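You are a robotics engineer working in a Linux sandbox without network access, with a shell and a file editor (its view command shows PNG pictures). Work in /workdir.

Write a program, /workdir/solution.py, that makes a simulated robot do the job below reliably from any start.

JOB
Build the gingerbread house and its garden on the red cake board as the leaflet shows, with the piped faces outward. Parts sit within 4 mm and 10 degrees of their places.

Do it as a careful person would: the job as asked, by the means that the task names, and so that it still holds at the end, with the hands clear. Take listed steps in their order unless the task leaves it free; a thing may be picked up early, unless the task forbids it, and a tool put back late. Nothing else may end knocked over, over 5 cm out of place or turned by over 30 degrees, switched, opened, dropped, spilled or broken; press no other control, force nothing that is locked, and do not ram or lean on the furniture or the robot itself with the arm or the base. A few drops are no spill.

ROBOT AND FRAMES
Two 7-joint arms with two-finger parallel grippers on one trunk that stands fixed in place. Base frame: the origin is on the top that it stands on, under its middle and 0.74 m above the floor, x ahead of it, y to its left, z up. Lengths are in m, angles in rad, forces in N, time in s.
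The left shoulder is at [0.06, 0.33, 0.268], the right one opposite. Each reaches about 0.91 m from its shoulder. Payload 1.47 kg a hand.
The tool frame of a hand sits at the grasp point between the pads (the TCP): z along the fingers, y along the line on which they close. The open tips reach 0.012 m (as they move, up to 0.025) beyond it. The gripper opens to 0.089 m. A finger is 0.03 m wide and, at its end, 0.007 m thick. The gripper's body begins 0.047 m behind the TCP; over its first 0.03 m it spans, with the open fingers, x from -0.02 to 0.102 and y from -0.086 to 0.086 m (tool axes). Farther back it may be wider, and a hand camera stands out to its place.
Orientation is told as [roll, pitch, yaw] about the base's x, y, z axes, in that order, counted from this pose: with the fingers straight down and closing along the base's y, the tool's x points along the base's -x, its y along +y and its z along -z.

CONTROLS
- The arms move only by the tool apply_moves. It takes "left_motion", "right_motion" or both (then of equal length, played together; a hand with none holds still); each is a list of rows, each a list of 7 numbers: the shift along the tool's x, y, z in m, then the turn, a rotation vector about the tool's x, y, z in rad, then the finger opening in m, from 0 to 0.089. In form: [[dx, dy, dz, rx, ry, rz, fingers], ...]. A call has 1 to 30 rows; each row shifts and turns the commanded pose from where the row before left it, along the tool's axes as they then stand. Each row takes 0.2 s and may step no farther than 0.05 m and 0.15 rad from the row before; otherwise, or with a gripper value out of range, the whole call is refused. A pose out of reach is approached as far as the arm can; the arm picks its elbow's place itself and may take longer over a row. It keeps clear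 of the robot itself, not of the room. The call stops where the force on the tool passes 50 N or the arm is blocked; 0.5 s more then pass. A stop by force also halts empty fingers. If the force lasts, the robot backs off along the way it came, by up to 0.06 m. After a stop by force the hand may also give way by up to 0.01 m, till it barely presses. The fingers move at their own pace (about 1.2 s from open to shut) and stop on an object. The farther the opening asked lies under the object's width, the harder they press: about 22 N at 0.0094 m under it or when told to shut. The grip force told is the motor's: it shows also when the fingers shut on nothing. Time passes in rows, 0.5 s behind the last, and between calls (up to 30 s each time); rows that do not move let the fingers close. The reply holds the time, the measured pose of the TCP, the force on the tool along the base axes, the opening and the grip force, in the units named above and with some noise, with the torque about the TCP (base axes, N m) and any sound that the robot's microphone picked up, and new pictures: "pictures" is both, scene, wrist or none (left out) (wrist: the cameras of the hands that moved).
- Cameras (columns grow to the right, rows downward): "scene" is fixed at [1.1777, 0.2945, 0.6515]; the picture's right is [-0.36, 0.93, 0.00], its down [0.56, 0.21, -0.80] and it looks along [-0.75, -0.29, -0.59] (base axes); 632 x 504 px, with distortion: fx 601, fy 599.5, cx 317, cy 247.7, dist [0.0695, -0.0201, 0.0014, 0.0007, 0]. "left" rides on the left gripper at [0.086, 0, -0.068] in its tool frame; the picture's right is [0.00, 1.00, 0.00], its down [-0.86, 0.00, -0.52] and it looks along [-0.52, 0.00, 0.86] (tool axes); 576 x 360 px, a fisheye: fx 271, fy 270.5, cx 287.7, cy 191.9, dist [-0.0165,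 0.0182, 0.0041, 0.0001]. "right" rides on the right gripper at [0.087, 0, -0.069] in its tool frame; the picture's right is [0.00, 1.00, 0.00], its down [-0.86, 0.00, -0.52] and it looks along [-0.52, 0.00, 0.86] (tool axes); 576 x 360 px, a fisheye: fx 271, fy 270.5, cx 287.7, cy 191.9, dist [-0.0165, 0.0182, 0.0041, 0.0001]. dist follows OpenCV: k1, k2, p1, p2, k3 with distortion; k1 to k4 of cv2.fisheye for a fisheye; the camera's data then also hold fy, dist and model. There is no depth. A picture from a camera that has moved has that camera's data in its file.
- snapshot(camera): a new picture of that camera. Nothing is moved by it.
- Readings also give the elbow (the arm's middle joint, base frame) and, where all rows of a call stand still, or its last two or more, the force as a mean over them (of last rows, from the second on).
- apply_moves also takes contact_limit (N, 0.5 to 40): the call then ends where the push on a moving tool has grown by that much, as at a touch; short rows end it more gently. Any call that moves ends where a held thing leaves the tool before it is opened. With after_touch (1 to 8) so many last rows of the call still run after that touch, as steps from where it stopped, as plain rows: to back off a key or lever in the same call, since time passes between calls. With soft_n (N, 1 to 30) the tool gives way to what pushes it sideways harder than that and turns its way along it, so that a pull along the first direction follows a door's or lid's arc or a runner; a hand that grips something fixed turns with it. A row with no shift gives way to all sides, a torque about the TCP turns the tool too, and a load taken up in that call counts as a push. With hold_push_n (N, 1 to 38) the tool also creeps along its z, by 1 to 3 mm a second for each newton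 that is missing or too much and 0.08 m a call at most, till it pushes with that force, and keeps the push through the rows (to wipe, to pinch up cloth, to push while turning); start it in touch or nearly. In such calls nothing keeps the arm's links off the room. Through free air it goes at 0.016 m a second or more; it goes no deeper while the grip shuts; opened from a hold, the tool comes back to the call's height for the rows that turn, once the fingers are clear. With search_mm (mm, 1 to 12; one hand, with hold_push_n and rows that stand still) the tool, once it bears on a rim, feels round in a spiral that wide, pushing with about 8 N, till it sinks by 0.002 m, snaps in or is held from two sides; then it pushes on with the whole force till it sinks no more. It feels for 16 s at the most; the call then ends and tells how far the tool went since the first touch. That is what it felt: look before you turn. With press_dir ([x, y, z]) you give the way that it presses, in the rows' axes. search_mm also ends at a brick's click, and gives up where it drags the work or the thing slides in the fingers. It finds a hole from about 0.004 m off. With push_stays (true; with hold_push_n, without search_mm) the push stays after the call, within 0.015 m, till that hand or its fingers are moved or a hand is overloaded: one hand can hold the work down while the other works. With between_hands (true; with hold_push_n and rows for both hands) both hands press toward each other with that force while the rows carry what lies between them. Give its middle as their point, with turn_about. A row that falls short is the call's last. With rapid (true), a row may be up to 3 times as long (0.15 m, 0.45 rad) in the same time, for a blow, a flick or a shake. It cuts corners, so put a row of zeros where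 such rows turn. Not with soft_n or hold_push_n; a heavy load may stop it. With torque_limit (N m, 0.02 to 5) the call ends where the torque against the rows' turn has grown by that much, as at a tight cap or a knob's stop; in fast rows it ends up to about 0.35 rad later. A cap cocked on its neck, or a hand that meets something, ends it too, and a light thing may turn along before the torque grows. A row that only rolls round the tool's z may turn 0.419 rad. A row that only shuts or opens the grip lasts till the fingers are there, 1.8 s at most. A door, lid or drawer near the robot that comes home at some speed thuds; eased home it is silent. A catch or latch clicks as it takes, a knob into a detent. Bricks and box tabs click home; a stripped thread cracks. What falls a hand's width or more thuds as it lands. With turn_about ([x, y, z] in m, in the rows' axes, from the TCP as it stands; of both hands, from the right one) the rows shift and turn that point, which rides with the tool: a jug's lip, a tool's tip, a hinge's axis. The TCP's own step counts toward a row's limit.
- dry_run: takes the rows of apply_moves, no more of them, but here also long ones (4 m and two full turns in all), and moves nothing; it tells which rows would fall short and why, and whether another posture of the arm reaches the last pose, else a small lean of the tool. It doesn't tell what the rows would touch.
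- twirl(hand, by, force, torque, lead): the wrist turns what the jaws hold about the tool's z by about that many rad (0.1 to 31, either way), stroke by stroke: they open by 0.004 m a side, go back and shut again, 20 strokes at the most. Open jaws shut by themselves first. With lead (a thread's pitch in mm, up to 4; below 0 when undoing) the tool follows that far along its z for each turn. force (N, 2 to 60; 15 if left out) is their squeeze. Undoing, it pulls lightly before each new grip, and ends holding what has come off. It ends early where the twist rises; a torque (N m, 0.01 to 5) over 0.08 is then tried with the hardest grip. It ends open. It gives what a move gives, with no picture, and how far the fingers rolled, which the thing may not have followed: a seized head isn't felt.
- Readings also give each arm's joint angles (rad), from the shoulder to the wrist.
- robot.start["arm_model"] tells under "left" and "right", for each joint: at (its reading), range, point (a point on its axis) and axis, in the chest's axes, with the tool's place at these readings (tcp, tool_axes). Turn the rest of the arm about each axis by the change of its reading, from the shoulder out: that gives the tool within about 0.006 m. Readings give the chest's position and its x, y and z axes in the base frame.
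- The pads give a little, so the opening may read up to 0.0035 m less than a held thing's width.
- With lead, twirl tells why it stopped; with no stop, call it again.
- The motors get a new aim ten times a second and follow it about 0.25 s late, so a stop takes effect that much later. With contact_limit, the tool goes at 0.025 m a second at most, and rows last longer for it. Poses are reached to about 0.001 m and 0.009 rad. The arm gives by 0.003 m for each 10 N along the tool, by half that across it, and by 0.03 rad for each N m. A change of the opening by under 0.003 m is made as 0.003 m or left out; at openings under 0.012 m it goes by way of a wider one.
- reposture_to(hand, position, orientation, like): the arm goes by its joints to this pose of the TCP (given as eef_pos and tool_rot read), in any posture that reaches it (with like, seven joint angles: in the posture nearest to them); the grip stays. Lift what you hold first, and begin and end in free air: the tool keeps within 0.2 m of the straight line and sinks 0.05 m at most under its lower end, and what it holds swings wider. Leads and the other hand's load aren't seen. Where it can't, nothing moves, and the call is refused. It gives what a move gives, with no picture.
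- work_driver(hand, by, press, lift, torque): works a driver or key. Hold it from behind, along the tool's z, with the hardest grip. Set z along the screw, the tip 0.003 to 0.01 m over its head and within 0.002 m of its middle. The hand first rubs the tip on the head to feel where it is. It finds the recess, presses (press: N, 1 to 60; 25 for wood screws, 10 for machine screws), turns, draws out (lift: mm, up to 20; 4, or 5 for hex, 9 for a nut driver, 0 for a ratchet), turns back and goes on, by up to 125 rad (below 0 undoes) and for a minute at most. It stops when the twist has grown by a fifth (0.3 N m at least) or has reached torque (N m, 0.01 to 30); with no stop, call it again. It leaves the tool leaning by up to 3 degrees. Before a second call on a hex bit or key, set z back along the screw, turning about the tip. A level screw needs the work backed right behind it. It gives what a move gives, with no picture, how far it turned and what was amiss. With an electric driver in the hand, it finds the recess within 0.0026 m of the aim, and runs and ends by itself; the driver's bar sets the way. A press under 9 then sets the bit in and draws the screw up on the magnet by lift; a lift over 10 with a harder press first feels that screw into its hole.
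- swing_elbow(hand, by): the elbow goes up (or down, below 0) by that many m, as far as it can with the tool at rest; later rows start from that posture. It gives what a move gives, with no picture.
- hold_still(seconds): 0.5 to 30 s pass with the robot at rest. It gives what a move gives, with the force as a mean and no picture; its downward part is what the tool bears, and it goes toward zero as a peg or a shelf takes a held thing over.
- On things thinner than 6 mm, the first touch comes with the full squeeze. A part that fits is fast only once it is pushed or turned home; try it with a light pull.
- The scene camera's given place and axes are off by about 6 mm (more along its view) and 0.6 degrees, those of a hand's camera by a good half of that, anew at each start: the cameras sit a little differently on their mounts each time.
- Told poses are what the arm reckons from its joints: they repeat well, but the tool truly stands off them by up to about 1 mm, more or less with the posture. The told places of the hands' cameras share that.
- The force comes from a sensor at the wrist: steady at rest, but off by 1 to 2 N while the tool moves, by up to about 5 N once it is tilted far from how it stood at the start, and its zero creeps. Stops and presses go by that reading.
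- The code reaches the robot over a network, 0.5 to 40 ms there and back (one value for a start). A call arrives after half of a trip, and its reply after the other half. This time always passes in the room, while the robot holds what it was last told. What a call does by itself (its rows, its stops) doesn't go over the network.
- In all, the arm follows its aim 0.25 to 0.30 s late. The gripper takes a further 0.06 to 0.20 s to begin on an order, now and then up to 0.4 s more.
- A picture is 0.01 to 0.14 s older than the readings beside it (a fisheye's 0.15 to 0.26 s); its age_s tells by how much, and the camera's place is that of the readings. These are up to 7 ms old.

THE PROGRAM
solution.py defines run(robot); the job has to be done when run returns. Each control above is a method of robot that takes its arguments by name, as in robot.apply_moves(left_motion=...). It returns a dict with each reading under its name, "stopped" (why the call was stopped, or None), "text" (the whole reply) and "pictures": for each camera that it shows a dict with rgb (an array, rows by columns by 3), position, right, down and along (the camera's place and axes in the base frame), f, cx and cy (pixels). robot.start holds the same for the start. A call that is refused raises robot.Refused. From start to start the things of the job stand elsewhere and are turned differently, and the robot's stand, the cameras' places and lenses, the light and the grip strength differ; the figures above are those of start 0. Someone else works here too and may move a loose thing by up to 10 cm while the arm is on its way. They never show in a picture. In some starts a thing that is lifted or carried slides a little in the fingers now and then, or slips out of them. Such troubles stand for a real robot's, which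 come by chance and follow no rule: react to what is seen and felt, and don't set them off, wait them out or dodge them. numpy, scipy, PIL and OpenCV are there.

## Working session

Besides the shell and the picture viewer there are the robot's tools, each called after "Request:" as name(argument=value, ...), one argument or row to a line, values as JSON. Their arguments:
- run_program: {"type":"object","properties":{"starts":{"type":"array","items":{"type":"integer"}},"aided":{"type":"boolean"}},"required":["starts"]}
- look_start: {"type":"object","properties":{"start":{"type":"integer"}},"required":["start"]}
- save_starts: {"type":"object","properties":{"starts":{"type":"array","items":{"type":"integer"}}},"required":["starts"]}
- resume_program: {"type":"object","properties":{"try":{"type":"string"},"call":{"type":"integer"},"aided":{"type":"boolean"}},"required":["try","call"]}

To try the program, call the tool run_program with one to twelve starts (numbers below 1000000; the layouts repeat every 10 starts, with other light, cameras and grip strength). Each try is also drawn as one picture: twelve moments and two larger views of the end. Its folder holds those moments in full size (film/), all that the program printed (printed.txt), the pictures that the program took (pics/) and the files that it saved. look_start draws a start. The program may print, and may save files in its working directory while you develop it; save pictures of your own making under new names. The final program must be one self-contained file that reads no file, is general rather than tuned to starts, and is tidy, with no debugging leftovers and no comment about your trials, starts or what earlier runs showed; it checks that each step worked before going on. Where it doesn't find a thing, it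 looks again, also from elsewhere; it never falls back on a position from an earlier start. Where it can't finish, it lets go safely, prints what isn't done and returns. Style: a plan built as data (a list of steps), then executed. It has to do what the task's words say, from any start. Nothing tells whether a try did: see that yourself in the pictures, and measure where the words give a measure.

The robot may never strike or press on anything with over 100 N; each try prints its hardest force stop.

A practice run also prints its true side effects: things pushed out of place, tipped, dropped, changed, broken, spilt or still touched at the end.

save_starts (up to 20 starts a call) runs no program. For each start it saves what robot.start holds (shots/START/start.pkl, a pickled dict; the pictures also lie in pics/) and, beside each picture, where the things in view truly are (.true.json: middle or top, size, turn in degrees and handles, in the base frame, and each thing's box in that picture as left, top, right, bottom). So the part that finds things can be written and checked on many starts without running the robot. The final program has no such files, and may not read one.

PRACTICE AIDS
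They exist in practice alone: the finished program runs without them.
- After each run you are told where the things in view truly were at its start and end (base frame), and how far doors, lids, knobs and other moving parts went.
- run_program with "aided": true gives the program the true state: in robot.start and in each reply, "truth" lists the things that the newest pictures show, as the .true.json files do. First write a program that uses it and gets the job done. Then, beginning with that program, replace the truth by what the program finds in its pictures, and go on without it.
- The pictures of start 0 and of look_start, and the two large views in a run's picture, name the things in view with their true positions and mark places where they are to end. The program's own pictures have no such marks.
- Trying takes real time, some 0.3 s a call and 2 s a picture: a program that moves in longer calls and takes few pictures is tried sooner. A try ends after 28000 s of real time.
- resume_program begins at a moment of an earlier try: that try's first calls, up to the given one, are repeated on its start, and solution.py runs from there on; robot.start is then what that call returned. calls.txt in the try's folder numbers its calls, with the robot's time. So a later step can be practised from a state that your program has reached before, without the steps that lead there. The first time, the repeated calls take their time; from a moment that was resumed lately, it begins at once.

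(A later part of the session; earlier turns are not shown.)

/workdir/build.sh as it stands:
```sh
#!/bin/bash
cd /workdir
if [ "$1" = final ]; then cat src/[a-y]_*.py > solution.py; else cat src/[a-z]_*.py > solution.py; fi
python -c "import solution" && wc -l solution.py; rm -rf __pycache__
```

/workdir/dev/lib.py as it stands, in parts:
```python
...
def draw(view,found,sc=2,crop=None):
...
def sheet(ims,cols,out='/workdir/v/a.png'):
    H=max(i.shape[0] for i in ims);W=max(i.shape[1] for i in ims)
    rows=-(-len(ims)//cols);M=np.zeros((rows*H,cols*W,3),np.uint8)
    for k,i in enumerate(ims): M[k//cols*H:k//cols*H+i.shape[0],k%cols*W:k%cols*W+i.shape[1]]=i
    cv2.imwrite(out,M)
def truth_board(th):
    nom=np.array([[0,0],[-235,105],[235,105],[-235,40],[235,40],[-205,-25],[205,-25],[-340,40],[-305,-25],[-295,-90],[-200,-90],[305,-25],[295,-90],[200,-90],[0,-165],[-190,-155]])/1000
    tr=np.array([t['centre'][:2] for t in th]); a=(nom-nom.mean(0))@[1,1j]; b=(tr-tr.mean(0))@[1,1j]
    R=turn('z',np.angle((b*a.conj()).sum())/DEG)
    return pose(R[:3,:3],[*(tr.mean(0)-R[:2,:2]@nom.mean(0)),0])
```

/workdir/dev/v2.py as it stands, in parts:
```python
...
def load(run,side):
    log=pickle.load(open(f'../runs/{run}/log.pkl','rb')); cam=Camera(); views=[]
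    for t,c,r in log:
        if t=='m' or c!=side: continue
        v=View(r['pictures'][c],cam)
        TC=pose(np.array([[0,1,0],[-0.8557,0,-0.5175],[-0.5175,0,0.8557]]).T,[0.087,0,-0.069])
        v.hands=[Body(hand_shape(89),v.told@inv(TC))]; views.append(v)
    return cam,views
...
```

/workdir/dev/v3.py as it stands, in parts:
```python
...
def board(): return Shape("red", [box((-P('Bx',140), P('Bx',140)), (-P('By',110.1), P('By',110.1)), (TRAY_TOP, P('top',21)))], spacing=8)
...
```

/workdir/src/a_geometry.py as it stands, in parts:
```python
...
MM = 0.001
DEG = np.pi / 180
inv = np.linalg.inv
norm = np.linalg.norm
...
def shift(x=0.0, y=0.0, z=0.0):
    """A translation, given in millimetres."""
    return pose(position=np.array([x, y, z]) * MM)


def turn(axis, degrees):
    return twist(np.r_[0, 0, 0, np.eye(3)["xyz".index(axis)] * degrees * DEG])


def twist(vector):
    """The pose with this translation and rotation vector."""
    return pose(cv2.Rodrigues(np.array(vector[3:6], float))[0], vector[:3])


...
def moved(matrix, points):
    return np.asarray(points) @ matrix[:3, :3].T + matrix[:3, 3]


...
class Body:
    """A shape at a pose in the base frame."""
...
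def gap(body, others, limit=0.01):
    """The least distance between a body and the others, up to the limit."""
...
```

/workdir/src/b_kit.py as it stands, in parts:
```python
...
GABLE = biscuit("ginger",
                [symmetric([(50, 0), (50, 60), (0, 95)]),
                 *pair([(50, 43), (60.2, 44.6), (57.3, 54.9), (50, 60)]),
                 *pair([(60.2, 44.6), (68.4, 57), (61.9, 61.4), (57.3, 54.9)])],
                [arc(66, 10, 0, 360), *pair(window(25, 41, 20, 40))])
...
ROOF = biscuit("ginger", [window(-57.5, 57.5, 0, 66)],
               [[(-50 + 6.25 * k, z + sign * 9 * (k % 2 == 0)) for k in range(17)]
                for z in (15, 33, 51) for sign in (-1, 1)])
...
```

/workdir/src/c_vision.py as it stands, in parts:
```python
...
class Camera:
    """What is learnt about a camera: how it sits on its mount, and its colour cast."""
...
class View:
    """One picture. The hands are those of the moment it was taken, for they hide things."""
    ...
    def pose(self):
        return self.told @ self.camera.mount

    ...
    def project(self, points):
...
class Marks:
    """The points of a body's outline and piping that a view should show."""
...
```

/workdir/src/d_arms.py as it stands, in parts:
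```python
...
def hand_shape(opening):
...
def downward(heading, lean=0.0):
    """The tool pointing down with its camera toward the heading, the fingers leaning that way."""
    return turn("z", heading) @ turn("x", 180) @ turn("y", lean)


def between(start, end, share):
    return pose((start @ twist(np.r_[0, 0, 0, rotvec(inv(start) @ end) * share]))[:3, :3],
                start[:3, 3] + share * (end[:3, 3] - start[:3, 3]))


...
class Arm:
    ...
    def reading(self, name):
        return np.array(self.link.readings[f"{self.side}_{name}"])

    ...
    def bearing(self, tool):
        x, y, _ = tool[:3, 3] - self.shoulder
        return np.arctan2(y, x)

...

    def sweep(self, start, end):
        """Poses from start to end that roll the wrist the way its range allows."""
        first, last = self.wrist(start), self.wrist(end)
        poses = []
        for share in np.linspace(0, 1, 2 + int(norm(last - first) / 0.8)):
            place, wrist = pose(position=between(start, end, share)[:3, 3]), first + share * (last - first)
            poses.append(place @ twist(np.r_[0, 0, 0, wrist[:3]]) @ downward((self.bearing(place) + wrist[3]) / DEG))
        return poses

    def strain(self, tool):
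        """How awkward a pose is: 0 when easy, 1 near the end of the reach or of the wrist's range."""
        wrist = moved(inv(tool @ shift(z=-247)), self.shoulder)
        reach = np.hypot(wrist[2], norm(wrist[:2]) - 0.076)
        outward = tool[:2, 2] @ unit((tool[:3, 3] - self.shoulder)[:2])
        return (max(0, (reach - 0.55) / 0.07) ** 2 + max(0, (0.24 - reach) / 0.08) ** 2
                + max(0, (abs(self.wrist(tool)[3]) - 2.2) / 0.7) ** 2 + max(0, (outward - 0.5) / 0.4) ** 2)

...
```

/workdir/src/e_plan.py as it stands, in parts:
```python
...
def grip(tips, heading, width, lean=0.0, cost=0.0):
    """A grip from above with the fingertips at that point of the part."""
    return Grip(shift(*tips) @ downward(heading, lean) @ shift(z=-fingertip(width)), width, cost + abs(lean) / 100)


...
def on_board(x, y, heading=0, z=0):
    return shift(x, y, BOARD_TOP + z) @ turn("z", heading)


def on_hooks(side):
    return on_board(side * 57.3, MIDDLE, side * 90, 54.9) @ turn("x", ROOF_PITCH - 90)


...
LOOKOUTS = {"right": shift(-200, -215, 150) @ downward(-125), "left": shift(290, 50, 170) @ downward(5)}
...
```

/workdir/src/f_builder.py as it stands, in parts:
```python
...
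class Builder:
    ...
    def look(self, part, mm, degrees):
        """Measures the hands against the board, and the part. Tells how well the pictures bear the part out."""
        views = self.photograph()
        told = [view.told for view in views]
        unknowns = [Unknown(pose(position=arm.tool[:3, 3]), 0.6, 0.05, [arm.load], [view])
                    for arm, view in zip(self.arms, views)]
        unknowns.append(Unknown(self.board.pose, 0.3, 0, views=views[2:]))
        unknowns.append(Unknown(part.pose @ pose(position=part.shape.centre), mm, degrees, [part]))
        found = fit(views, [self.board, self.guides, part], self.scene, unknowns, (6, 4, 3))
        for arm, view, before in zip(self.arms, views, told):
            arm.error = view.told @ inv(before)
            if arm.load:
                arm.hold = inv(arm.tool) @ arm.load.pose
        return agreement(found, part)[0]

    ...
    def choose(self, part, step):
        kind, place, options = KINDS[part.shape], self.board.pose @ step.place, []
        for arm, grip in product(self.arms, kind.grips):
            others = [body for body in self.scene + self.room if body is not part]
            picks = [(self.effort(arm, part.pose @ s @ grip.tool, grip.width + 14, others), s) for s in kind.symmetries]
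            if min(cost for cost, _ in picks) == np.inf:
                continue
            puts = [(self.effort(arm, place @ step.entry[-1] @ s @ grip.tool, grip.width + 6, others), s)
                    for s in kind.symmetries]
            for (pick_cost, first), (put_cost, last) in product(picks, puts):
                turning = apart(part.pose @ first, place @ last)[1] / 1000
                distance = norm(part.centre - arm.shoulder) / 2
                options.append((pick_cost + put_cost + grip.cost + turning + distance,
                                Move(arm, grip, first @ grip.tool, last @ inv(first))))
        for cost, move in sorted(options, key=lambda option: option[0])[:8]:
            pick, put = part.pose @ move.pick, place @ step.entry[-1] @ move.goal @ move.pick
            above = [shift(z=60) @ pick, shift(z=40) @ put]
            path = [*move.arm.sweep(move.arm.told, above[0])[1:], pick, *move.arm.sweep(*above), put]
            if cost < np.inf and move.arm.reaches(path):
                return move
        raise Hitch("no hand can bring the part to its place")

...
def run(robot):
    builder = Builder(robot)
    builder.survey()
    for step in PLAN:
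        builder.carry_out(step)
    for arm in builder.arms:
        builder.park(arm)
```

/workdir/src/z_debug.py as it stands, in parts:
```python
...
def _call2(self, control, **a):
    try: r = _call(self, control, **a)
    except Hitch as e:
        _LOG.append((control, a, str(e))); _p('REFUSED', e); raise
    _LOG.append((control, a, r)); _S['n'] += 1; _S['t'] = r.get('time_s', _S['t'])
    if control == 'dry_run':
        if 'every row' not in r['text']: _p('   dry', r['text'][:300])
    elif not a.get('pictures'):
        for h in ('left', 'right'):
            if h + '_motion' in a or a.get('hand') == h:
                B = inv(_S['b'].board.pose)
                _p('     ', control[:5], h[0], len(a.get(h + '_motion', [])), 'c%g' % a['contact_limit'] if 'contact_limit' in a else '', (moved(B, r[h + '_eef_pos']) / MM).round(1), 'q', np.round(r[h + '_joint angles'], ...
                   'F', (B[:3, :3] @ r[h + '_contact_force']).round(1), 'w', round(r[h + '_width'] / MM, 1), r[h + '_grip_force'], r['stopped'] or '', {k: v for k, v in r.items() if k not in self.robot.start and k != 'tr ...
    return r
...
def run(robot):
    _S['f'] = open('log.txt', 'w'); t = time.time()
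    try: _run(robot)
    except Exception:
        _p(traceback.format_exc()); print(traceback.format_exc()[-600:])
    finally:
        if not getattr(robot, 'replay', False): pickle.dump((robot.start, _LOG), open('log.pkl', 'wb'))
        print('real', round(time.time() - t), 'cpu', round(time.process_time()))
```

```bash
cd /workdir && head -8 runs/007_start0/log.txt; cat runs/007_start0/calls.txt; python - <<'EOF'
import pickle,numpy as np
for k in range(20):
    r=pickle.load(open(f'/workdir/shots/{k}/start.pkl','rb'))
    print(k,*[(np.round(r[h+'_eef_pos'],2),np.round(r[h+'_joint angles'],1)) for h in('left','right')])
EOF
```

```text
[  0    0.0]    fit 0.3 s [14.2 -5.   0.   0.   0.   0.4] [-0.1  0.2  1.4 -0.7  0.1 -0.2] [-0.  0.  0.] | white:0.93/807 door:0.78/55
[  1    7.0]       apply l 30  [282.2  53.7 299.5] q [ 0.8  0.5 -1.1  1.4  0.4  1.5  0.5] F [-0.1 -0.2  0.1] w 88.8 0.0  {"left joints allow a turn about the tool's z of": [3.665, -2.793]}
[  2    7.9]       apply l 1  [290.1  49.8 299. ] q [ 0.7  0.5 -1.1  1.4  0.5  1.5  0.6] F [-0.1 -0.3 -0.3] w 88.8 0.0  {"left joints allow a turn about the tool's z of": [3.84, -2.793]}
[  3    9.9]       repos l 0  [290.   49.7 299.2] q [-0.   0.3 -0.   1.4  0.   1.4  0.9] F [ 0.2 -0.1  0.1] w 88.8 0.0  
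[  4   12.7]       apply r 15  [-214.5 -271.3  256.6] q [ 2.5 -1.8 -0.7  1.9 -1.6  2.5 -3.1] F [ 0.  -0.3  0.1] w 88.8 0.0  {'right hand out of reach, approached as far as the arm can': 'row 11 (row 11: joint 7 at its end (1 is at the shoulder); short by 0.012 m and 0.122 rad)', "right joints allow a turn about the tool's z of": [6.109, 0.0]}
[  4   12.7] HITCH in survey the hand was held up on its way
[  4   12.7] Traceback (most recent call last):
  File "solution.py", line 1036, in run
1 7.0 s apply_moves
2 7.9 s apply_moves
3 9.9 s reposture_to
4 12.7 s apply_moves
0 (array([0.39, 0.25, 0.33]), array([ 1.4, -0.8, -0.8,  2.2, -0.5,  1.6, -2.4])) (array([ 0.55, -0.33,  0.22]), array([ 1.8, -0.7, -1.5,  1.9, -0.8,  1.3, -2.6]))
1 (array([0.41, 0.21, 0.28]), array([ 0.9, -0.4, -0.5,  2.2, -0.2,  1.3, -2.6])) (array([ 0.55, -0.33,  0.28]), array([ 1.8, -0.6, -1.5,  1.8, -0.6,  1.4, -2.7]))
2 (array([0.39, 0.24, 0.29]), array([ 1.5, -0.9, -0.9,  2.2, -0.6,  1.6, -2.3])) (array([ 0.55, -0.33,  0.3 ]), array([ 1.8, -0.6, -1.4,  1.8, -0.6,  1.5, -2.7]))
3 (array([0.48, 0.29, 0.25]), array([ 1.6, -0.7, -1.2,  2.1, -0.7,  1.4, -2.5])) (array([ 0.55, -0.33,  0.25]), array([ 1.8, -0.7, -1.5,  1.9, -0.7,  1.4, -2.6]))
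4 (array([0.37, 0.27, 0.36]), array([ 0.9, -0.6, -0.5,  2.2, -0.3,  1.6, -2.6])) (array([ 0.55, -0.33,  0.22]), array([ 1.8, -0.6, -1.6,  1.9, -0.7,  1.3, -2.7]))
5 (array([0.36, 0.29, 0.36]), array([ 1. , -0.7, -0.6,  2.2, -0.4,  1.6, -2.6])) (array([ 0.67, -0.33,  0.18]), array([-0.7,  0.7,  0.9,  1.5, -0.6,  1.3, -2.8]))
6 (array([0.4 , 0.24, 0.27]), array([ 1.5, -0.9, -0.9,  2.3, -0.6,  1.5, -2.3])) (array([ 0.55, -0.33,  0.27]), array([ 1.8, -0.6, -1.5,  1.8, -0.6,  1.4, -2.7]))
7 (array([0.34, 0.19, 0.35]), array([ 0.9, -0.6, -0.3,  2.2, -0.2,  1.5, -2.5])) (array([ 0.55, -0.33,  0.22]), array([ 1.8, -0.6, -1.6,  1.9, -0.7,  1.3, -2.7]))
8 (array([0.25, 0.2 , 0.27]), array([ 1. , -0.9, -0.3,  2.6, -0.2,  1.5, -2.3])) (array([ 0.55, -0.33,  0.27]), array([ 1.8, -0.6, -1.5,  1.8, -0.6,  1.4, -2.7]))
9 (array([0.38, 0.26, 0.36]), array([ 0.9, -0.6, -0.5,  2.1, -0.3,  1.6, -2.6])) (array([ 0.67, -0.33,  0.18]), array([-0.7,  0.7,  0.9,  1.5, -0.6,  1.3, -2.8]))
10 (array([0.39, 0.25, 0.34]), array([ 0.7, -0.5, -0.4,  2.1, -0.2,  1.5, -2.7])) (array([ 0.55, -0.33,  0.22]), array([ 1.8, -0.6, -1.6,  1.9, -0.7,  1.3, -2.7]))
11 (array([0.35, 0.17, 0.35]), array([ 0.8, -0.5, -0.2,  2.1, -0.1,  1.5, -2.5])) (array([ 0.55, -0.33,  0.22]), array([ 1.8, -0.6, -1.6,  1.9, -0.7,  1.3, -2.7]))
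12 (array([0.41, 0.21, 0.27]), array([ 1.5, -0.6, -0.9,  2.3, -0.5,  1.4, -2.4])) (array([ 0.55, -0.33,  0.27]), array([ 1.8, -0.6, -1.5,  1.8, -0.6,  1.4, -2.7]))
13 (array([0.35, 0.18, 0.35]), array([ 0.8, -0.5, -0.2,  2.2, -0.1,  1.5, -2.5])) (array([ 0.55, -0.33,  0.22]), array([ 1.8, -0.6, -1.6,  1.9, -0.7,  1.3, -2.7]))
14 (array([0.38, 0.27, 0.36]), array([ 0.7, -0.6, -0.4,  2.1, -0.2,  1.5, -2.7])) (array([ 0.66, -0.33,  0.18]), array([-0.6,  0.7,  0.9,  1.5, -0.5,  1.2, -2.8]))
15 (array([0.39, 0.25, 0.28]), array([ 1.5, -0.9, -0.9,  2.3, -0.7,  1.5, -2.3])) (array([ 0.55, -0.33,  0.28]), array([ 1.8, -0.6, -1.5,  1.8, -0.6,  1.4, -2.7]))
16 (array([0.39, 0.25, 0.33]), array([ 0.7, -0.5, -0.4,  2.2, -0.2,  1.4, -2.7])) (array([ 0.67, -0.33,  0.22]), array([-0.7,  0.7,  1. ,  1.4, -0.6,  1.3, -2.8]))
17 (array([0.41, 0.22, 0.31]), array([ 0.8, -0.4, -0.4,  2.2, -0.2,  1.4, -2.7])) (array([ 0.55, -0.33,  0.22]), array([ 1.8, -0.8, -1.5,  1.9, -0.8,  1.4, -2.6]))
18 (array([0.46, 0.26, 0.29]), array([ 1.1, -0.4, -0.8,  2.1, -0.3,  1.3, -2.7])) (array([ 0.55, -0.33,  0.29]), array([ 1.8, -0.6, -1.5,  1.8, -0.6,  1.4, -2.7]))
19 (array([0.56, 0.35, 0.28]), array([ 1.9, -0.6, -1.6,  1.8, -0.6,  1.4, -2.7])) (array([ 0.43, -0.33,  0.28]), array([ 1.4, -0.8, -1. ,  2.2, -0.7,  1.5, -2.5]))
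```

```bash
cd /workdir && python - <<'EOF'
s=open('src/d_arms.py').read()
a=s.index("    def sweep("); b=s.index("    def strain(")
s=s[:a]+'''    def sweep(self, *stops):
        """Poses through the stops, the first at the present roll, that turn the wrist the way its range allows."""
        wrists = [self.wrist(stop) for stop in stops]
        roll = -self.sense * self.reading("joint angles")[6]
        wrists[0][3] += 2 * np.pi * round((roll - wrists[0][3]) / (2 * np.pi))
        poses = [stops[0]]
        for start, end, first, last in zip(stops, stops[1:], wrists, wrists[1:]):
            for share in np.linspace(0, 1, 2 + int(norm(last - first) / 0.8))[1:]:
                place, wrist = pose(position=between(start, end, share)[:3, 3]), first + share * (last - first)
                heading = (self.bearing(place) + wrist[3]) / DEG
                poses.append(place @ twist(np.r_[0, 0, 0, wrist[:3]]) @ downward(heading))
        return poses

'''+s[b:]
open('src/d_arms.py','w').write(s)
s=open('src/f_builder.py').read()
s=s.replace('''            above = [shift(z=60) @ pick, shift(z=40) @ put]
            path = [*move.arm.sweep(move.arm.told, above[0])[1:], pick, *move.arm.sweep(*above), put]
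''','''            lifted = shift(z=60) @ pick
            path = move.arm.sweep(move.arm.told, lifted, pick, lifted, shift(z=40) @ put, put)
''')
open('src/f_builder.py','w').write(s)
s=open('src/z_debug.py').read()
s=s.replace("and k != 'truth'}","and k != 'truth' and 'joints allow' not in k}")
open('src/z_debug.py','w').write(s)
EOF
./build.sh
```

```text
1045 solution.py
```

Request:
run_program(
  starts=[0],
  aided=true,
)

```text
start 0: the program ran to its end; ended at 70 s after 27 calls; force stops 0; side effects: none; picture: runs/008_start0/film.png
truly, at the start (base frame, m): red cake board middle [0.458, 0.094, 0.02], turned 45.0 degrees; gingerbread gable middle [0.217, 0.004, 0.058], turned 45.0 degrees; gingerbread gable middle [0.552, 0.334, 0.058], turned 45.0 degrees; gingerbread roof panel middle [0.262, -0.042, 0.043], turned 45.0 degrees; gingerbread roof panel middle [0.597, 0.288, 0.043], turned 45.0 degrees; gingerbread side panel middle [0.329, -0.067, 0.036], turned 45.0 degrees; gingerbread side panel middle [0.621, 0.22, 0.036], turned 45.0 degrees; chocolate door middle [0.187, -0.116, 0.033], turned 45.0 degrees; forked tree biscuit middle [0.258, -0.137, 0.043], turned 45.0 degrees; pointed tree biscuit middle [0.311, -0.177, 0.052], turned 45.0 degrees; gingerbread fence middle [0.378, -0.11, 0.026], turned 45.0 degrees; forked tree biscuit middle [0.693, 0.29, 0.043], turned 45.0 degrees; pointed tree biscuit middle [0.731, 0.237, 0.052], turned 45.0 degrees; gingerbread fence middle [0.663, 0.17, 0.026], turned 45.0 degrees; wafer roll middle [0.573, -0.023, 0.019], turned -45.0 degrees; yellow fruit drop middle [0.431, -0.149, 0.021], turned 45.0 degrees
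truly, at the end (base frame, m): red cake board middle [0.458, 0.094, 0.02], turned 45.0 degrees; gingerbread gable middle [0.217, 0.004, 0.058], turned 45.0 degrees; gingerbread gable middle [0.552, 0.334, 0.058], turned 45.0 degrees; gingerbread roof panel middle [0.262, -0.042, 0.043], turned 45.0 degrees; gingerbread roof panel middle [0.597, 0.288, 0.043], turned 45.0 degrees; gingerbread side panel middle [0.329, -0.067, 0.036], turned 45.0 degrees; gingerbread side panel middle [0.621, 0.22, 0.036], turned 45.0 degrees; chocolate door middle [0.187, -0.116, 0.033], turned 45.0 degrees; forked tree biscuit middle [0.258, -0.137, 0.043], turned 45.0 degrees; pointed tree biscuit middle [0.311, -0.177, 0.052], turned 45.0 degrees; gingerbread fence middle [0.378, -0.11, 0.026], turned 45.0 degrees; forked tree biscuit middle [0.693, 0.29, 0.043], turned 45.0 degrees; pointed tree biscuit middle [0.731, 0.237, 0.052], turned 45.0 degrees; gingerbread fence middle [0.663, 0.17, 0.026], turned 45.0 degrees; wafer roll middle [0.573, -0.023, 0.019], turned -45.0 degrees; yellow fruit drop middle [0.431, -0.149, 0.021], turned 45.0 degrees
n.py", line 826, in look
    found = fit(views, [self.board, self.guides, part], self.scene, unknowns, (6, 4, 3))
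  File "solution.py", line 1012, in fit
    t = time.process_time(); found = _fit(views, bodies, scene, unknowns, reaches, *a, **k)
                                     ~~~~^^^^^^^^^^^^^^^^^^^^^^^^^^^^^^^^^^^^^^^^^^^^^^^^^^
  File "solution.py", line 487, in fit
    unknown.advance(step)
    ~~~~~~~~~~~~~~~^^^^^^
  File "solution.py", line 464, in advance
    body.pose = motion @ body.pose
                         ^^^^^^^^^
AttributeError: 'NoneType' object has no attribute 'pose'

real 85 cpu 5
```

```bash
cd /workdir && head -34 runs/008_start0/log.txt | cut -c1-260; sed -i 's/0.6, 0.05, \[arm.load\], \[view\])/0.6, 0.05, [arm.load] if arm.load else [], [view])/' src/f_builder.py; ./build.sh
cat > dev/fake.py <<'EOF'
# kinematic stand-in robot: checks the logic and the planner without pictures
import sys; sys.path.insert(0,'/workdir'); import os; os.chdir('/tmp')
import pickle,json,numpy as np, solution as S
from scipy.spatial.transform import Rotation
from lib import truth_board
k=int(sys.argv[1]) if len(sys.argv)>1 else 0
B=truth_board(json.load(open(f'/workdir/shots/{k}/pics/000_scene.true.json'))['things'])
class Fake:
    replay=True
    class Refused(Exception): pass
    def __init__(s):
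        s.start=pickle.load(open(f'/workdir/shots/{k}/start.pkl','rb')); s.r=dict(s.start)
    def apply_moves(s,**a):
        for h in('left','right'):
            if h+'_motion' not in a: continue
            M=S.pose(Rotation.from_euler('xyz',s.r[h+'_tool_rot']).as_matrix(),s.r[h+'_eef_pos'])@S.downward(180)
            assert 0<len(a[h+'_motion'])<=30
            for row in a[h+'_motion']:
                assert np.linalg.norm(row[:3])<=.05 and np.linalg.norm(row[3:6])<=.15; M=M@S.twist(row[:6])
            s.r[h+'_eef_pos']=M[:3,3]; s.r[h+'_tool_rot']=Rotation.from_matrix((M@S.inv(S.downward(180)))[:3,:3]).as_euler('xyz')
            arm=[x for x in S._S['b'].arms if x.side==h][0]
            s.r[h+'_width']=max(row[6],W.get(h,0)/1000); s.r[h+'_joint angles']=[0]*6+[-arm.sense*arm.wrist(M)[3]]
        s.r['time_s']+=.5+.2*len(a.get('left_motion',a.get('right_motion')))
        return dict(s.r)
    def dry_run(s,**a): return {'text':'every row is in reach'}
W={}
def look(self,part,*a,**k): return 1.0
def calibrate(self,views,r):
    M=B@S.inv(self.board.pose)
    for b in self.scene+self.room: b.pose=M@b.pose
S.Builder.look=look; S.Builder.calibrate=calibrate
ch=S.Builder.choose
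def choose(self,*a):
    m=ch(self,*a)
    if m: W[m.arm.side]=m.grip.width
    return m
S.Builder.choose=choose
S.run(Fake())
EOF
cd dev; python fake.py 0; grep -v apply /tmp/log.txt | grep -v PLACED | cut -c1-200
```

```text
[  0    0.0]    fit 0.3 s [14.2 -5.   0.   0.   0.   0.4] [-0.1  0.2  1.4 -0.7  0.1 -0.2] [-0.  0.  0.] | white:0.93/807 door:0.78/55
[  1    7.1]       apply l 30  [282.1  53.7 299.4] q [ 0.8  0.5 -1.1  1.4  0.4  1.5  0.5] F [-0.3 -0.3 -0. ] w 88.8 0.0  
[  2    7.9]       apply l 1  [289.8  50.4 299.2] q [ 0.8  0.5 -1.1  1.4  0.5  1.5  0.6] F [ 0.  -0.4 -0.2] w 88.8 0.0  
[  3    9.9]       repos l 0  [290.1  50.7 300.1] q [-0.   0.3 -0.   1.4  0.   1.4  0.9] F [ 0.  -0.  -0.3] w 88.8 0.0  
[  4   16.5]       apply r 30  [-206.  -241.   268.6] q [ 1.2 -0.2 -0.9  2.1 -0.2  1.2  1. ] F [ 0.1 -0.1 -0.2] w 88.8 0.1  
[  5   18.2]       apply r 6  [-199.5 -214.8  279.4] q [ 1.1 -0.2 -0.7  2.1 -0.1  1.2  1.8] F [ 0.1 -0.1 -0.3] w 88.8 0.1  
[  6   20.0]       repos r 0  [-199.5 -214.4  279.2] q [ 0.3 -0.2  0.   2.1  0.   1.2  1.7] F [-0.1 -0.2 -0.2] w 88.8 0.0  
[  7   26.2]       apply l 28  [  8.4   0.3 139.6] q [ 0.1  0.1  0.4  2.2 -0.1  0.9 -2. ] F [ 0.1 -0.2 -0.2] w 88.8 0.1  
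[  9   30.8]       apply l 16  [ 10.1   0.2 138.7] q [ 0.2  0.1  0.3  2.2 -0.   0.8 -0.3] F [ 0.1 -0.4 -0.3] w 88.8 0.0  
[ 11   35.4]       apply l 16  [ 10.    0.5 139.7] q [ 0.3  0.1  0.2  2.2 -0.   0.8  1.5] F [ 0.2 -0.2 -0.4] w 88.8 0.0  
[ 13   37.0]       apply l 1  [ 10.1   0.5 139.8] q [ 0.3  0.1  0.2  2.2 -0.   0.8  1.5] F [ 0.1 -0.1 -0.3] w 88.8 0.1  
[ 14   39.8]       apply l 10  [290.3  49.3 169.8] q [-0.   0.4  0.   1.7 -0.   1.1  0.9] F [-0.1 -0.7 -0.2] w 80.0 0.1  
[ 15   42.4]       apply r 10  [-28.9 -11.3 129.4] q [ 0.6  0.4  0.2  1.8 -0.1  0.9  1.9] F [ 0.4  0.1 -0.1] w 88.8 0.0  
[ 17   47.0]       apply r 16  [-30.1 -10.8 129. ] q [ 0.3  0.4  0.5  1.8 -0.3  1.   0.2] F [ 0.3 -0.1 -0.2] w 88.8 0.1  
[ 19   51.6]       apply r 16  [-29.7  -9.6 130.4] q [ 0.1  0.5  0.8  1.8 -0.5  1.  -1.4] F [-0.   0.1 -0.2] w 88.8 0.0  
[ 21   53.2]       apply r 1  [-29.7  -9.7 130.3] q [ 0.1  0.5  0.8  1.8 -0.5  1.  -1.4] F [-0.1  0.1 -0.2] w 88.8 0.1  
[ 22   60.1]       apply r 30  [-195.  -209.   148.7] q [-0.  -0.   0.4  2.3  0.   0.9  1.6] F [-0.2 -0.2 -0.1] w 80.0 0.1  
[ 23   60.8]       apply r 1  [-200.3 -215.8  150. ] q [-0.  -0.   0.3  2.3  0.   0.9  1.7] F [ 0.3 -0.1  0. ] w 80.0 0.0  
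[ 24   61.6]    fit 3.2 s [-5.1  0.3 -0.   0.  -0.   0.1] [  1.3  -3.8 -10.    0.1   0.3   0.1] [ 3.5  1.7 -1.7 -0.1 -0.1  0.7] [-0.6 -3.   3.7 -0.  -0.1 -0. ] [ 0.  -0.  -0.2] | white:0.82/809,0.86/774,0.79/837,0.92/771,0.92/752,0.61/799,0.93/807 door:0.00/0,
[ 24   61.6] SURVEY [457.7  94.6  -0.    0.   -0.   44.7] [array([  1.3,  -3.8, -10. ,   0.1,   0.3,   0.1]), array([ 3.5,  1.8, -1.7, -0.1, -0.1,  0.7]), array([-0.7, -2.7,  5. , -0.8,  0. , -0.2])]
[ 24   61.6] STEP front gable
[ 25   61.6]   move left [  0.    0.   90.7 180.    0.    0. ] [0. 0. 0. 0. 0. 0.]
[ 26   69.1]       apply l 17  [-235.2  105.9  143.4] q [ 0.5 -0.3  0.6  2.6  0.2  0.8  1.7] F [ 0.2 -0.1  0.3] w 22.3 0.1  
[ 27   69.9] Traceback (most recent call last):
  File "solution.py", line 1040, in run
    try: _run(robot)
         ~~~~^^^^^^^
  File "solution.py", line 981, in run
    builder.carry_out(step)
    ~~~~~~~~~~~~~~~~~^^^^^^
  File "solution.py", line 1022, in g
    try: r = f(self, *a, **k)
             ~^^^^^^^^^^^^^^^
  File "solution.py", line 971, in carry_out
1045 solution.py
HITCH 90 choose no hand can bring the part to its place
in run
    builder.carry_out(step)
    ~~~~~~~~~~~~~~~~~^^^^^^
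  File "/workdir/solution.py", line 1022, in g
    try: r = f(self, *a, **k)
             ~^^^^^^^^^^^^^^^
  File "/workdir/solution.py", line 970, in carry_out
    move = self.choose(part, step)
  File "/workdir/dev/fake.py", line 34, in choose
    m=ch(self,*a)
  File "/workdir/solution.py", line 1022, in g
    try: r = f(self, *a, **k)
             ~^^^^^^^^^^^^^^^
  File "/workdir/solution.py", line 922, in choose
    raise Hitch("no hand can bring the part to its place")
solution.Hitch: no hand can bring the part to its place

real 3 cpu 5
[ 22   54.8] SURVEY [457.7  94.3   0.    0.    0.   44.5] [array([0., 0., 0., 0., 0., 0.]), array([0., 0., 0., 0., 0., 0.]), array([0., 0., 0., 0., 0., 0.])]
[ 22   54.8] STEP front gable
[ 23   54.8]   move left [  0.    0.   90.7 180.    0.    0. ] [0. 0. 0. 0. 0. 0.]
[ 32   75.1] STEP back gable
[ 33   75.1]   move left [  0.    0.   90.7 180.    0.    0. ] [0. 0. 0. 0. 0. 0.]
[ 42   96.0] STEP left side panel
[ 43   96.0]   move right [  0.    0.   52.7 180.    0.    0. ] [0. 0. 0. 0. 0. 0.]
[ 55  126.8] STEP right side panel
[ 56  126.8]   move left [ -0.   -0.   52.7   0.  180.    0. ] [0. 0. 0. 0. 0. 0.]
[ 68  157.0] STEP door
[ 69  157.0]   move left [   0.   -15.9   37.4 -123.1  123.1    8.6] [0. 0. 0. 0. 0. 0.]
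[ 79  181.8] STEP right roof panel
[ 80  181.8]   move left [ -0.   -0.   76.7   0.  180.    0. ] [0. 0. 0. 0. 0. 0.]
[ 90  201.6] STEP left roof panel
[ 90  201.6] HITCH in choose no hand can bring the part to its place
[ 90  201.6] Traceback (most recent call last):
  File "/workdir/solution.py", line 1040, in run
    try: _run(robot)
         ~~~~^^^^^^^
  File "/workdir/solution.py", line 981, in run
    builder.carry_out(step)
    ~~~~~~~~~~~~~~~~~^^^^^^
  File "/workdir/solution.py", line 1022, in g
    try: r = f(self, *a, **k)
             ~^^^^^^^^^^^^^^^
  File "/workdir/solution.py", line 970, in carry_out
    move = self.choose(part, step)
  File "/workdir/dev/fake.py", line 34, in choose
    m=ch(self,*a)
  File "/workdir/solution.py", line 1022, in g
    try: r = f(self, *a, **k)
             ~^^^^^^^^^^^^^^^
  File "/workdir/solution.py", line 922, in choose
    raise Hitch("no hand can bring the part to its place")
solution.Hitch: no hand can bring the part to its place
```

```bash
cd /workdir/dev && cat > g1.py <<'EOF'
from lib import *
first=Body(ROOF,on_hooks(1)); gs=[Body(GABLE,on_board(0,0)),Body(GABLE,on_board(0,84.8))]
for h in (52,55):
  for a in (10,11,12,13,14):
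    g=grip((0,0,h),0,7)
    t=on_hooks(-1)@shift(0,-0.8,1.8)@turn('x',a)@g.tool
    print(h,a,[round(gap(Body(hand_shape(o),t@shift(z=-b)),[first])/MM,1) for o in (7,13) for b in (0,15)], round(gap(Body(ROOF,t@inv(g.tool)),gs)/MM,1))
print(gap(first,gs),moved(on_hooks(1),ROOF.corners)/MM)
st,log=pickle.load(open('../runs/008_start0/log.pkl','rb'))
r=log[23][2]; ims=[]
for h,m in (('left',[1.3,-3.8,-10,.1,.3,.1]),('right',[3.5,1.8,-1.7,-.1,-.1,.7])):
  for r in (log[23][2],log[26][2])[:2 if h=='left' else 1]:
    c=Camera(); c.mount=twist(np.array(m)*np.repeat([MM,DEG],3)); v=View(r['pictures'][h],c)
    T=pose(Rotation.from_euler('xyz',r[h+'_tool_rot']).as_matrix(),r[h+'_eef_pos'])@downward(180)
    im=draw(v,[],2)[::-1,::-1].copy(); b=Body(hand_shape(round(r[h+'_width']/MM)),T); m_=Marks(v,b,[])
    for p in v.project(m_.points): cv2.circle(im,tuple(((p+.5)*2).astype(int).tolist()),2,(0,255,255),-1)
    ims.append(im[::-1,::-1][:420,130:1020])
sheet(ims,2)
EOF
python g1.py
```

```text
52 10 [np.float64(-0.6), np.float64(2.1), np.float64(-3.4), np.float64(-0.3)] -2.2
52 11 [np.float64(0.6), np.float64(2.7), np.float64(-2.4), np.float64(0.8)] -2.2
52 12 [np.float64(1.9), np.float64(3.2), np.float64(-1.1), np.float64(1.9)] -2.2
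52 13 [np.float64(3.1), np.float64(4.2), np.float64(0.1), np.float64(3.0)] -2.1
52 14 [np.float64(4.3), np.float64(5.4), np.float64(1.3), np.float64(3.5)] -2.1
55 10 [np.float64(-0.6), np.float64(3.6), np.float64(-3.4), np.float64(1.6)] -2.2
55 11 [np.float64(0.6), np.float64(4.8), np.float64(-2.4), np.float64(2.0)] -2.2
55 12 [np.float64(1.7), np.float64(6.0), np.float64(-1.1), np.float64(3.1)] -2.2
55 13 [np.float64(2.9), np.float64(6.6), np.float64(0.1), np.float64(4.3)] -2.1
55 14 [np.float64(4.1), np.float64(7.0), np.float64(1.3), np.float64(5.5)] -2.1
-0.003495283720255604 [[ 59.31 -15.1   79.77]
 [ 55.29 -15.1   74.03]
 [ 59.31  99.9   79.77]
 [ 55.29  99.9   74.03]
 [  5.24  99.9  117.62]
 [  1.23  99.9  111.89]
 [  5.24 -15.1  117.62]
 [  1.23 -15.1  111.89]
 [ 59.31 -15.1   79.77]
 [ 55.29 -15.1   74.03]]Traceback (most recent call last):
  File "/workdir/dev/g1.py", line 9, in <module>
    st,log=pickle.load(open('../runs/008_start0/log.pkl','rb'))
                       ~~~~^^^^^^^^^^^^^^^^^^^^^^^^^^^^^^^^^^^
FileNotFoundError: [Errno 2] No such file or directory: '../runs/008_start0/log.pkl'
```

View /workdir/v/a.png

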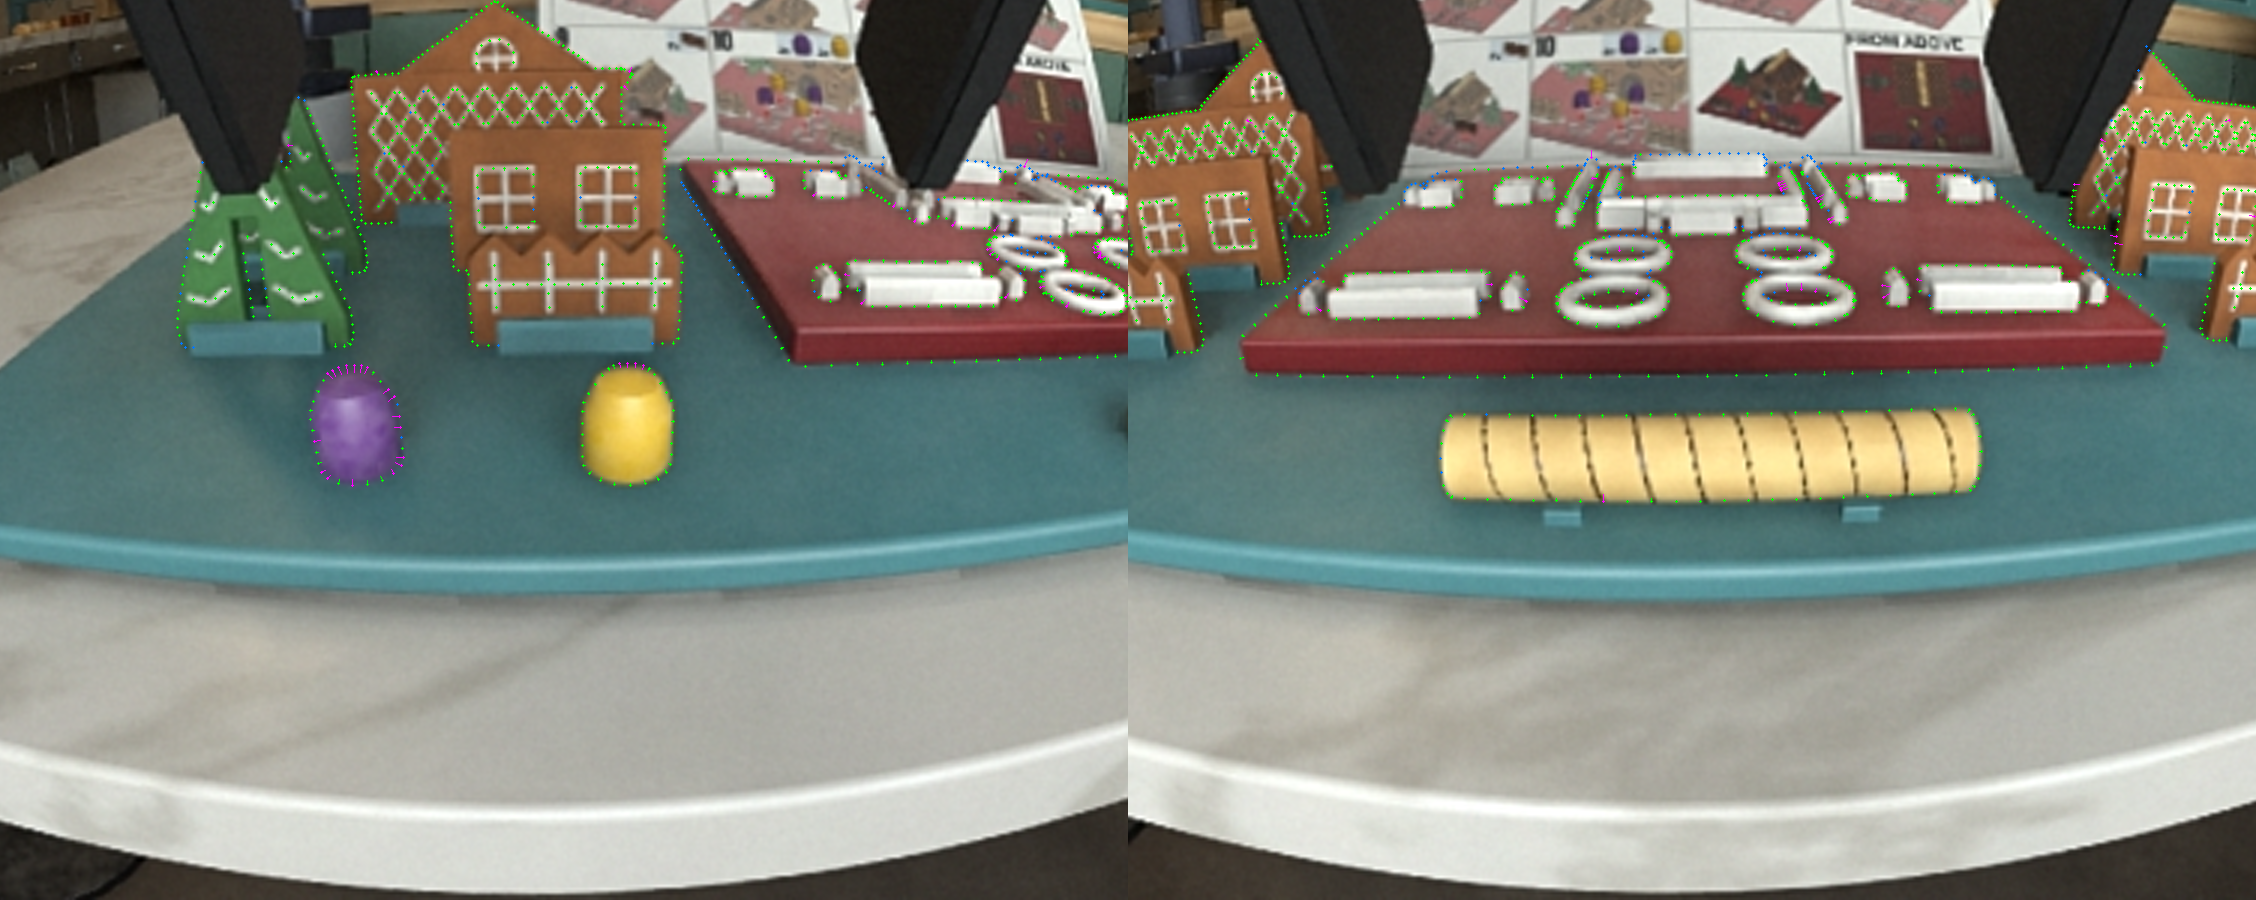

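```bash
cd /workdir && sed -i "s/if not getattr(robot, 'replay', False):/if type(robot).__name__ != 'Fake':/" src/z_debug.py && sed -i 's/@ turn("x", ROOF_PITCH - 90)$/@ turn("x", ROOF_PITCH - 90) @ shift(y=-HALF_THICK)/' src/e_plan.py && python - <<'EOF'
s=open('src/f_builder.py').read()
s=s.replace("distance = norm(part.centre - arm.shoulder) / 2","distance = norm(part.centre - (self.board.pose @ LOOKOUTS[arm.side])[:3, 3])")
open('src/f_builder.py','w').write(s)
EOF
./build.sh; cd dev; python g1.py 2>&1 | head -11; python fake.py 0; grep -v apply /tmp/log.txt | grep -v PLACED | cut -c1-200
```

```text
1045 solution.py
52 10 [np.float64(2.2), np.float64(2.0), np.float64(-0.8), np.float64(-0.0)] 0.9
52 11 [np.float64(3.4), np.float64(3.3), np.float64(0.5), np.float64(1.2)] 0.9
52 12 [np.float64(4.6), np.float64(4.5), np.float64(1.7), np.float64(1.8)] 0.9
52 13 [np.float64(5.9), np.float64(5.7), np.float64(2.9), np.float64(2.8)] 0.9
52 14 [np.float64(7.1), np.float64(6.8), np.float64(4.2), np.float64(4.1)] 0.9
55 10 [np.float64(2.2), np.float64(3.3), np.float64(-0.8), np.float64(1.9)] 0.9
55 11 [np.float64(3.5), np.float64(4.6), np.float64(0.5), np.float64(2.7)] 0.9
55 12 [np.float64(4.7), np.float64(5.4), np.float64(1.8), np.float64(3.2)] 0.9
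55 13 [np.float64(5.5), np.float64(5.8), np.float64(3.1), np.float64(4.2)] 0.9
55 14 [np.float64(6.8), np.float64(6.7), np.float64(4.4), np.float64(5.5)] 0.9
-1.714999999999356e-08 [[ 61.32 -15.1   82.63]
real 9 cpu 10
[ 22   54.8] SURVEY [457.7  94.3   0.    0.    0.   44.5] [array([0., 0., 0., 0., 0., 0.]), array([0., 0., 0., 0., 0., 0.]), array([0., 0., 0., 0., 0., 0.])]
[ 22   54.8] STEP front gable
[ 23   54.8]   move right [  0.    0.   90.7 180.    0.    0. ] [0. 0. 0. 0. 0. 0.]
[ 32   75.3] STEP back gable
[ 33   75.3]   move left [  0.    0.   90.7 180.    0.    0. ] [0. 0. 0. 0. 0. 0.]
[ 44  100.0] STEP left side panel
[ 45  100.0]   move right [  0.    0.   52.7 180.    0.    0. ] [0. 0. 0. 0. 0. 0.]
[ 57  130.8] STEP right side panel
[ 58  130.8]   move left [ -0.   -0.   52.7   0.  180.    0. ] [0. 0. 0. 0. 0. 0.]
[ 70  161.0] STEP door
[ 71  161.0]   move left [   0.   -15.9   37.4 -123.1  123.1    8.6] [0. 0. 0. 0. 0. 0.]
[ 81  185.8] STEP right roof panel
[ 82  185.8]   move left [ -0.   -0.   76.7   0.  180.    0. ] [0. 0. 0. 0. 0. 0.]
[ 92  205.4] STEP left roof panel
[ 93  205.4]   move left [  0.    0.   76.7 180.    0.    0. ] [0. 0. 0. 0. 0. 0.]
[102  223.5] STEP wafer roll on the ridge
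[103  223.5]   move right [  0.    0.   30.5 180.    0.    0. ] [0. 0. 0. 0. 0. 0.]
[114  245.8] STEP left forked tree
[115  245.8]   move right [  0.    0.   56.7 180.    0.    0. ] [0. 0. 0. 0. 0. 0.]
[125  265.2] STEP right forked tree
[126  265.2]   move left [  0.    0.   56.7 180.    0.    0. ] [0. 0. 0. 0. 0. 0.]
[137  285.1] STEP left pointed tree
[138  285.1]   move right [  0.    0.   92.7 180.   -0.   -0. ] [   0.    0.    0.   -0.   -0. -180.]
[149  309.6] STEP right pointed tree
[150  309.6]   move left [ -6.4   0.   94.4 178.5   0.   23.5] [  0.   0.   0.   0.   0. 180.]
[161  331.5] STEP left fence
[162  331.5]   move right [  0.    0.   36.7 180.    0.    0. ] [0. 0. 0. 0. 0. 0.]
[173  352.0] STEP right fence
[174  352.0]   move left [ -0.   -0.   36.7   0.  180.    0. ] [0. 0. 0. 0. 0. 0.]
[185  374.7] STEP back left drop
[186  374.7]   move right [   0.    -0.    32.5  127.3 -127.3   -0. ] [0. 0. 0. 0. 0. 0.]
[197  396.0] STEP back right drop
[198  396.0]   move left [   0.    -0.    32.5  127.3 -127.3   -0. ] [0. 0. 0. 0. 0. 0.]
[209  415.9] STEP front left drop
[210  415.9]   move right [   0.    -0.    32.5  127.3 -127.3   -0. ] [0. 0. 0. 0. 0. 0.]
[221  436.0] STEP front right drop
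[222  436.0]   move left [ -4.6   4.6  35.4 159.8 -66.2  21. ] [  0.   0.   0.   0.   0. -45.]
```

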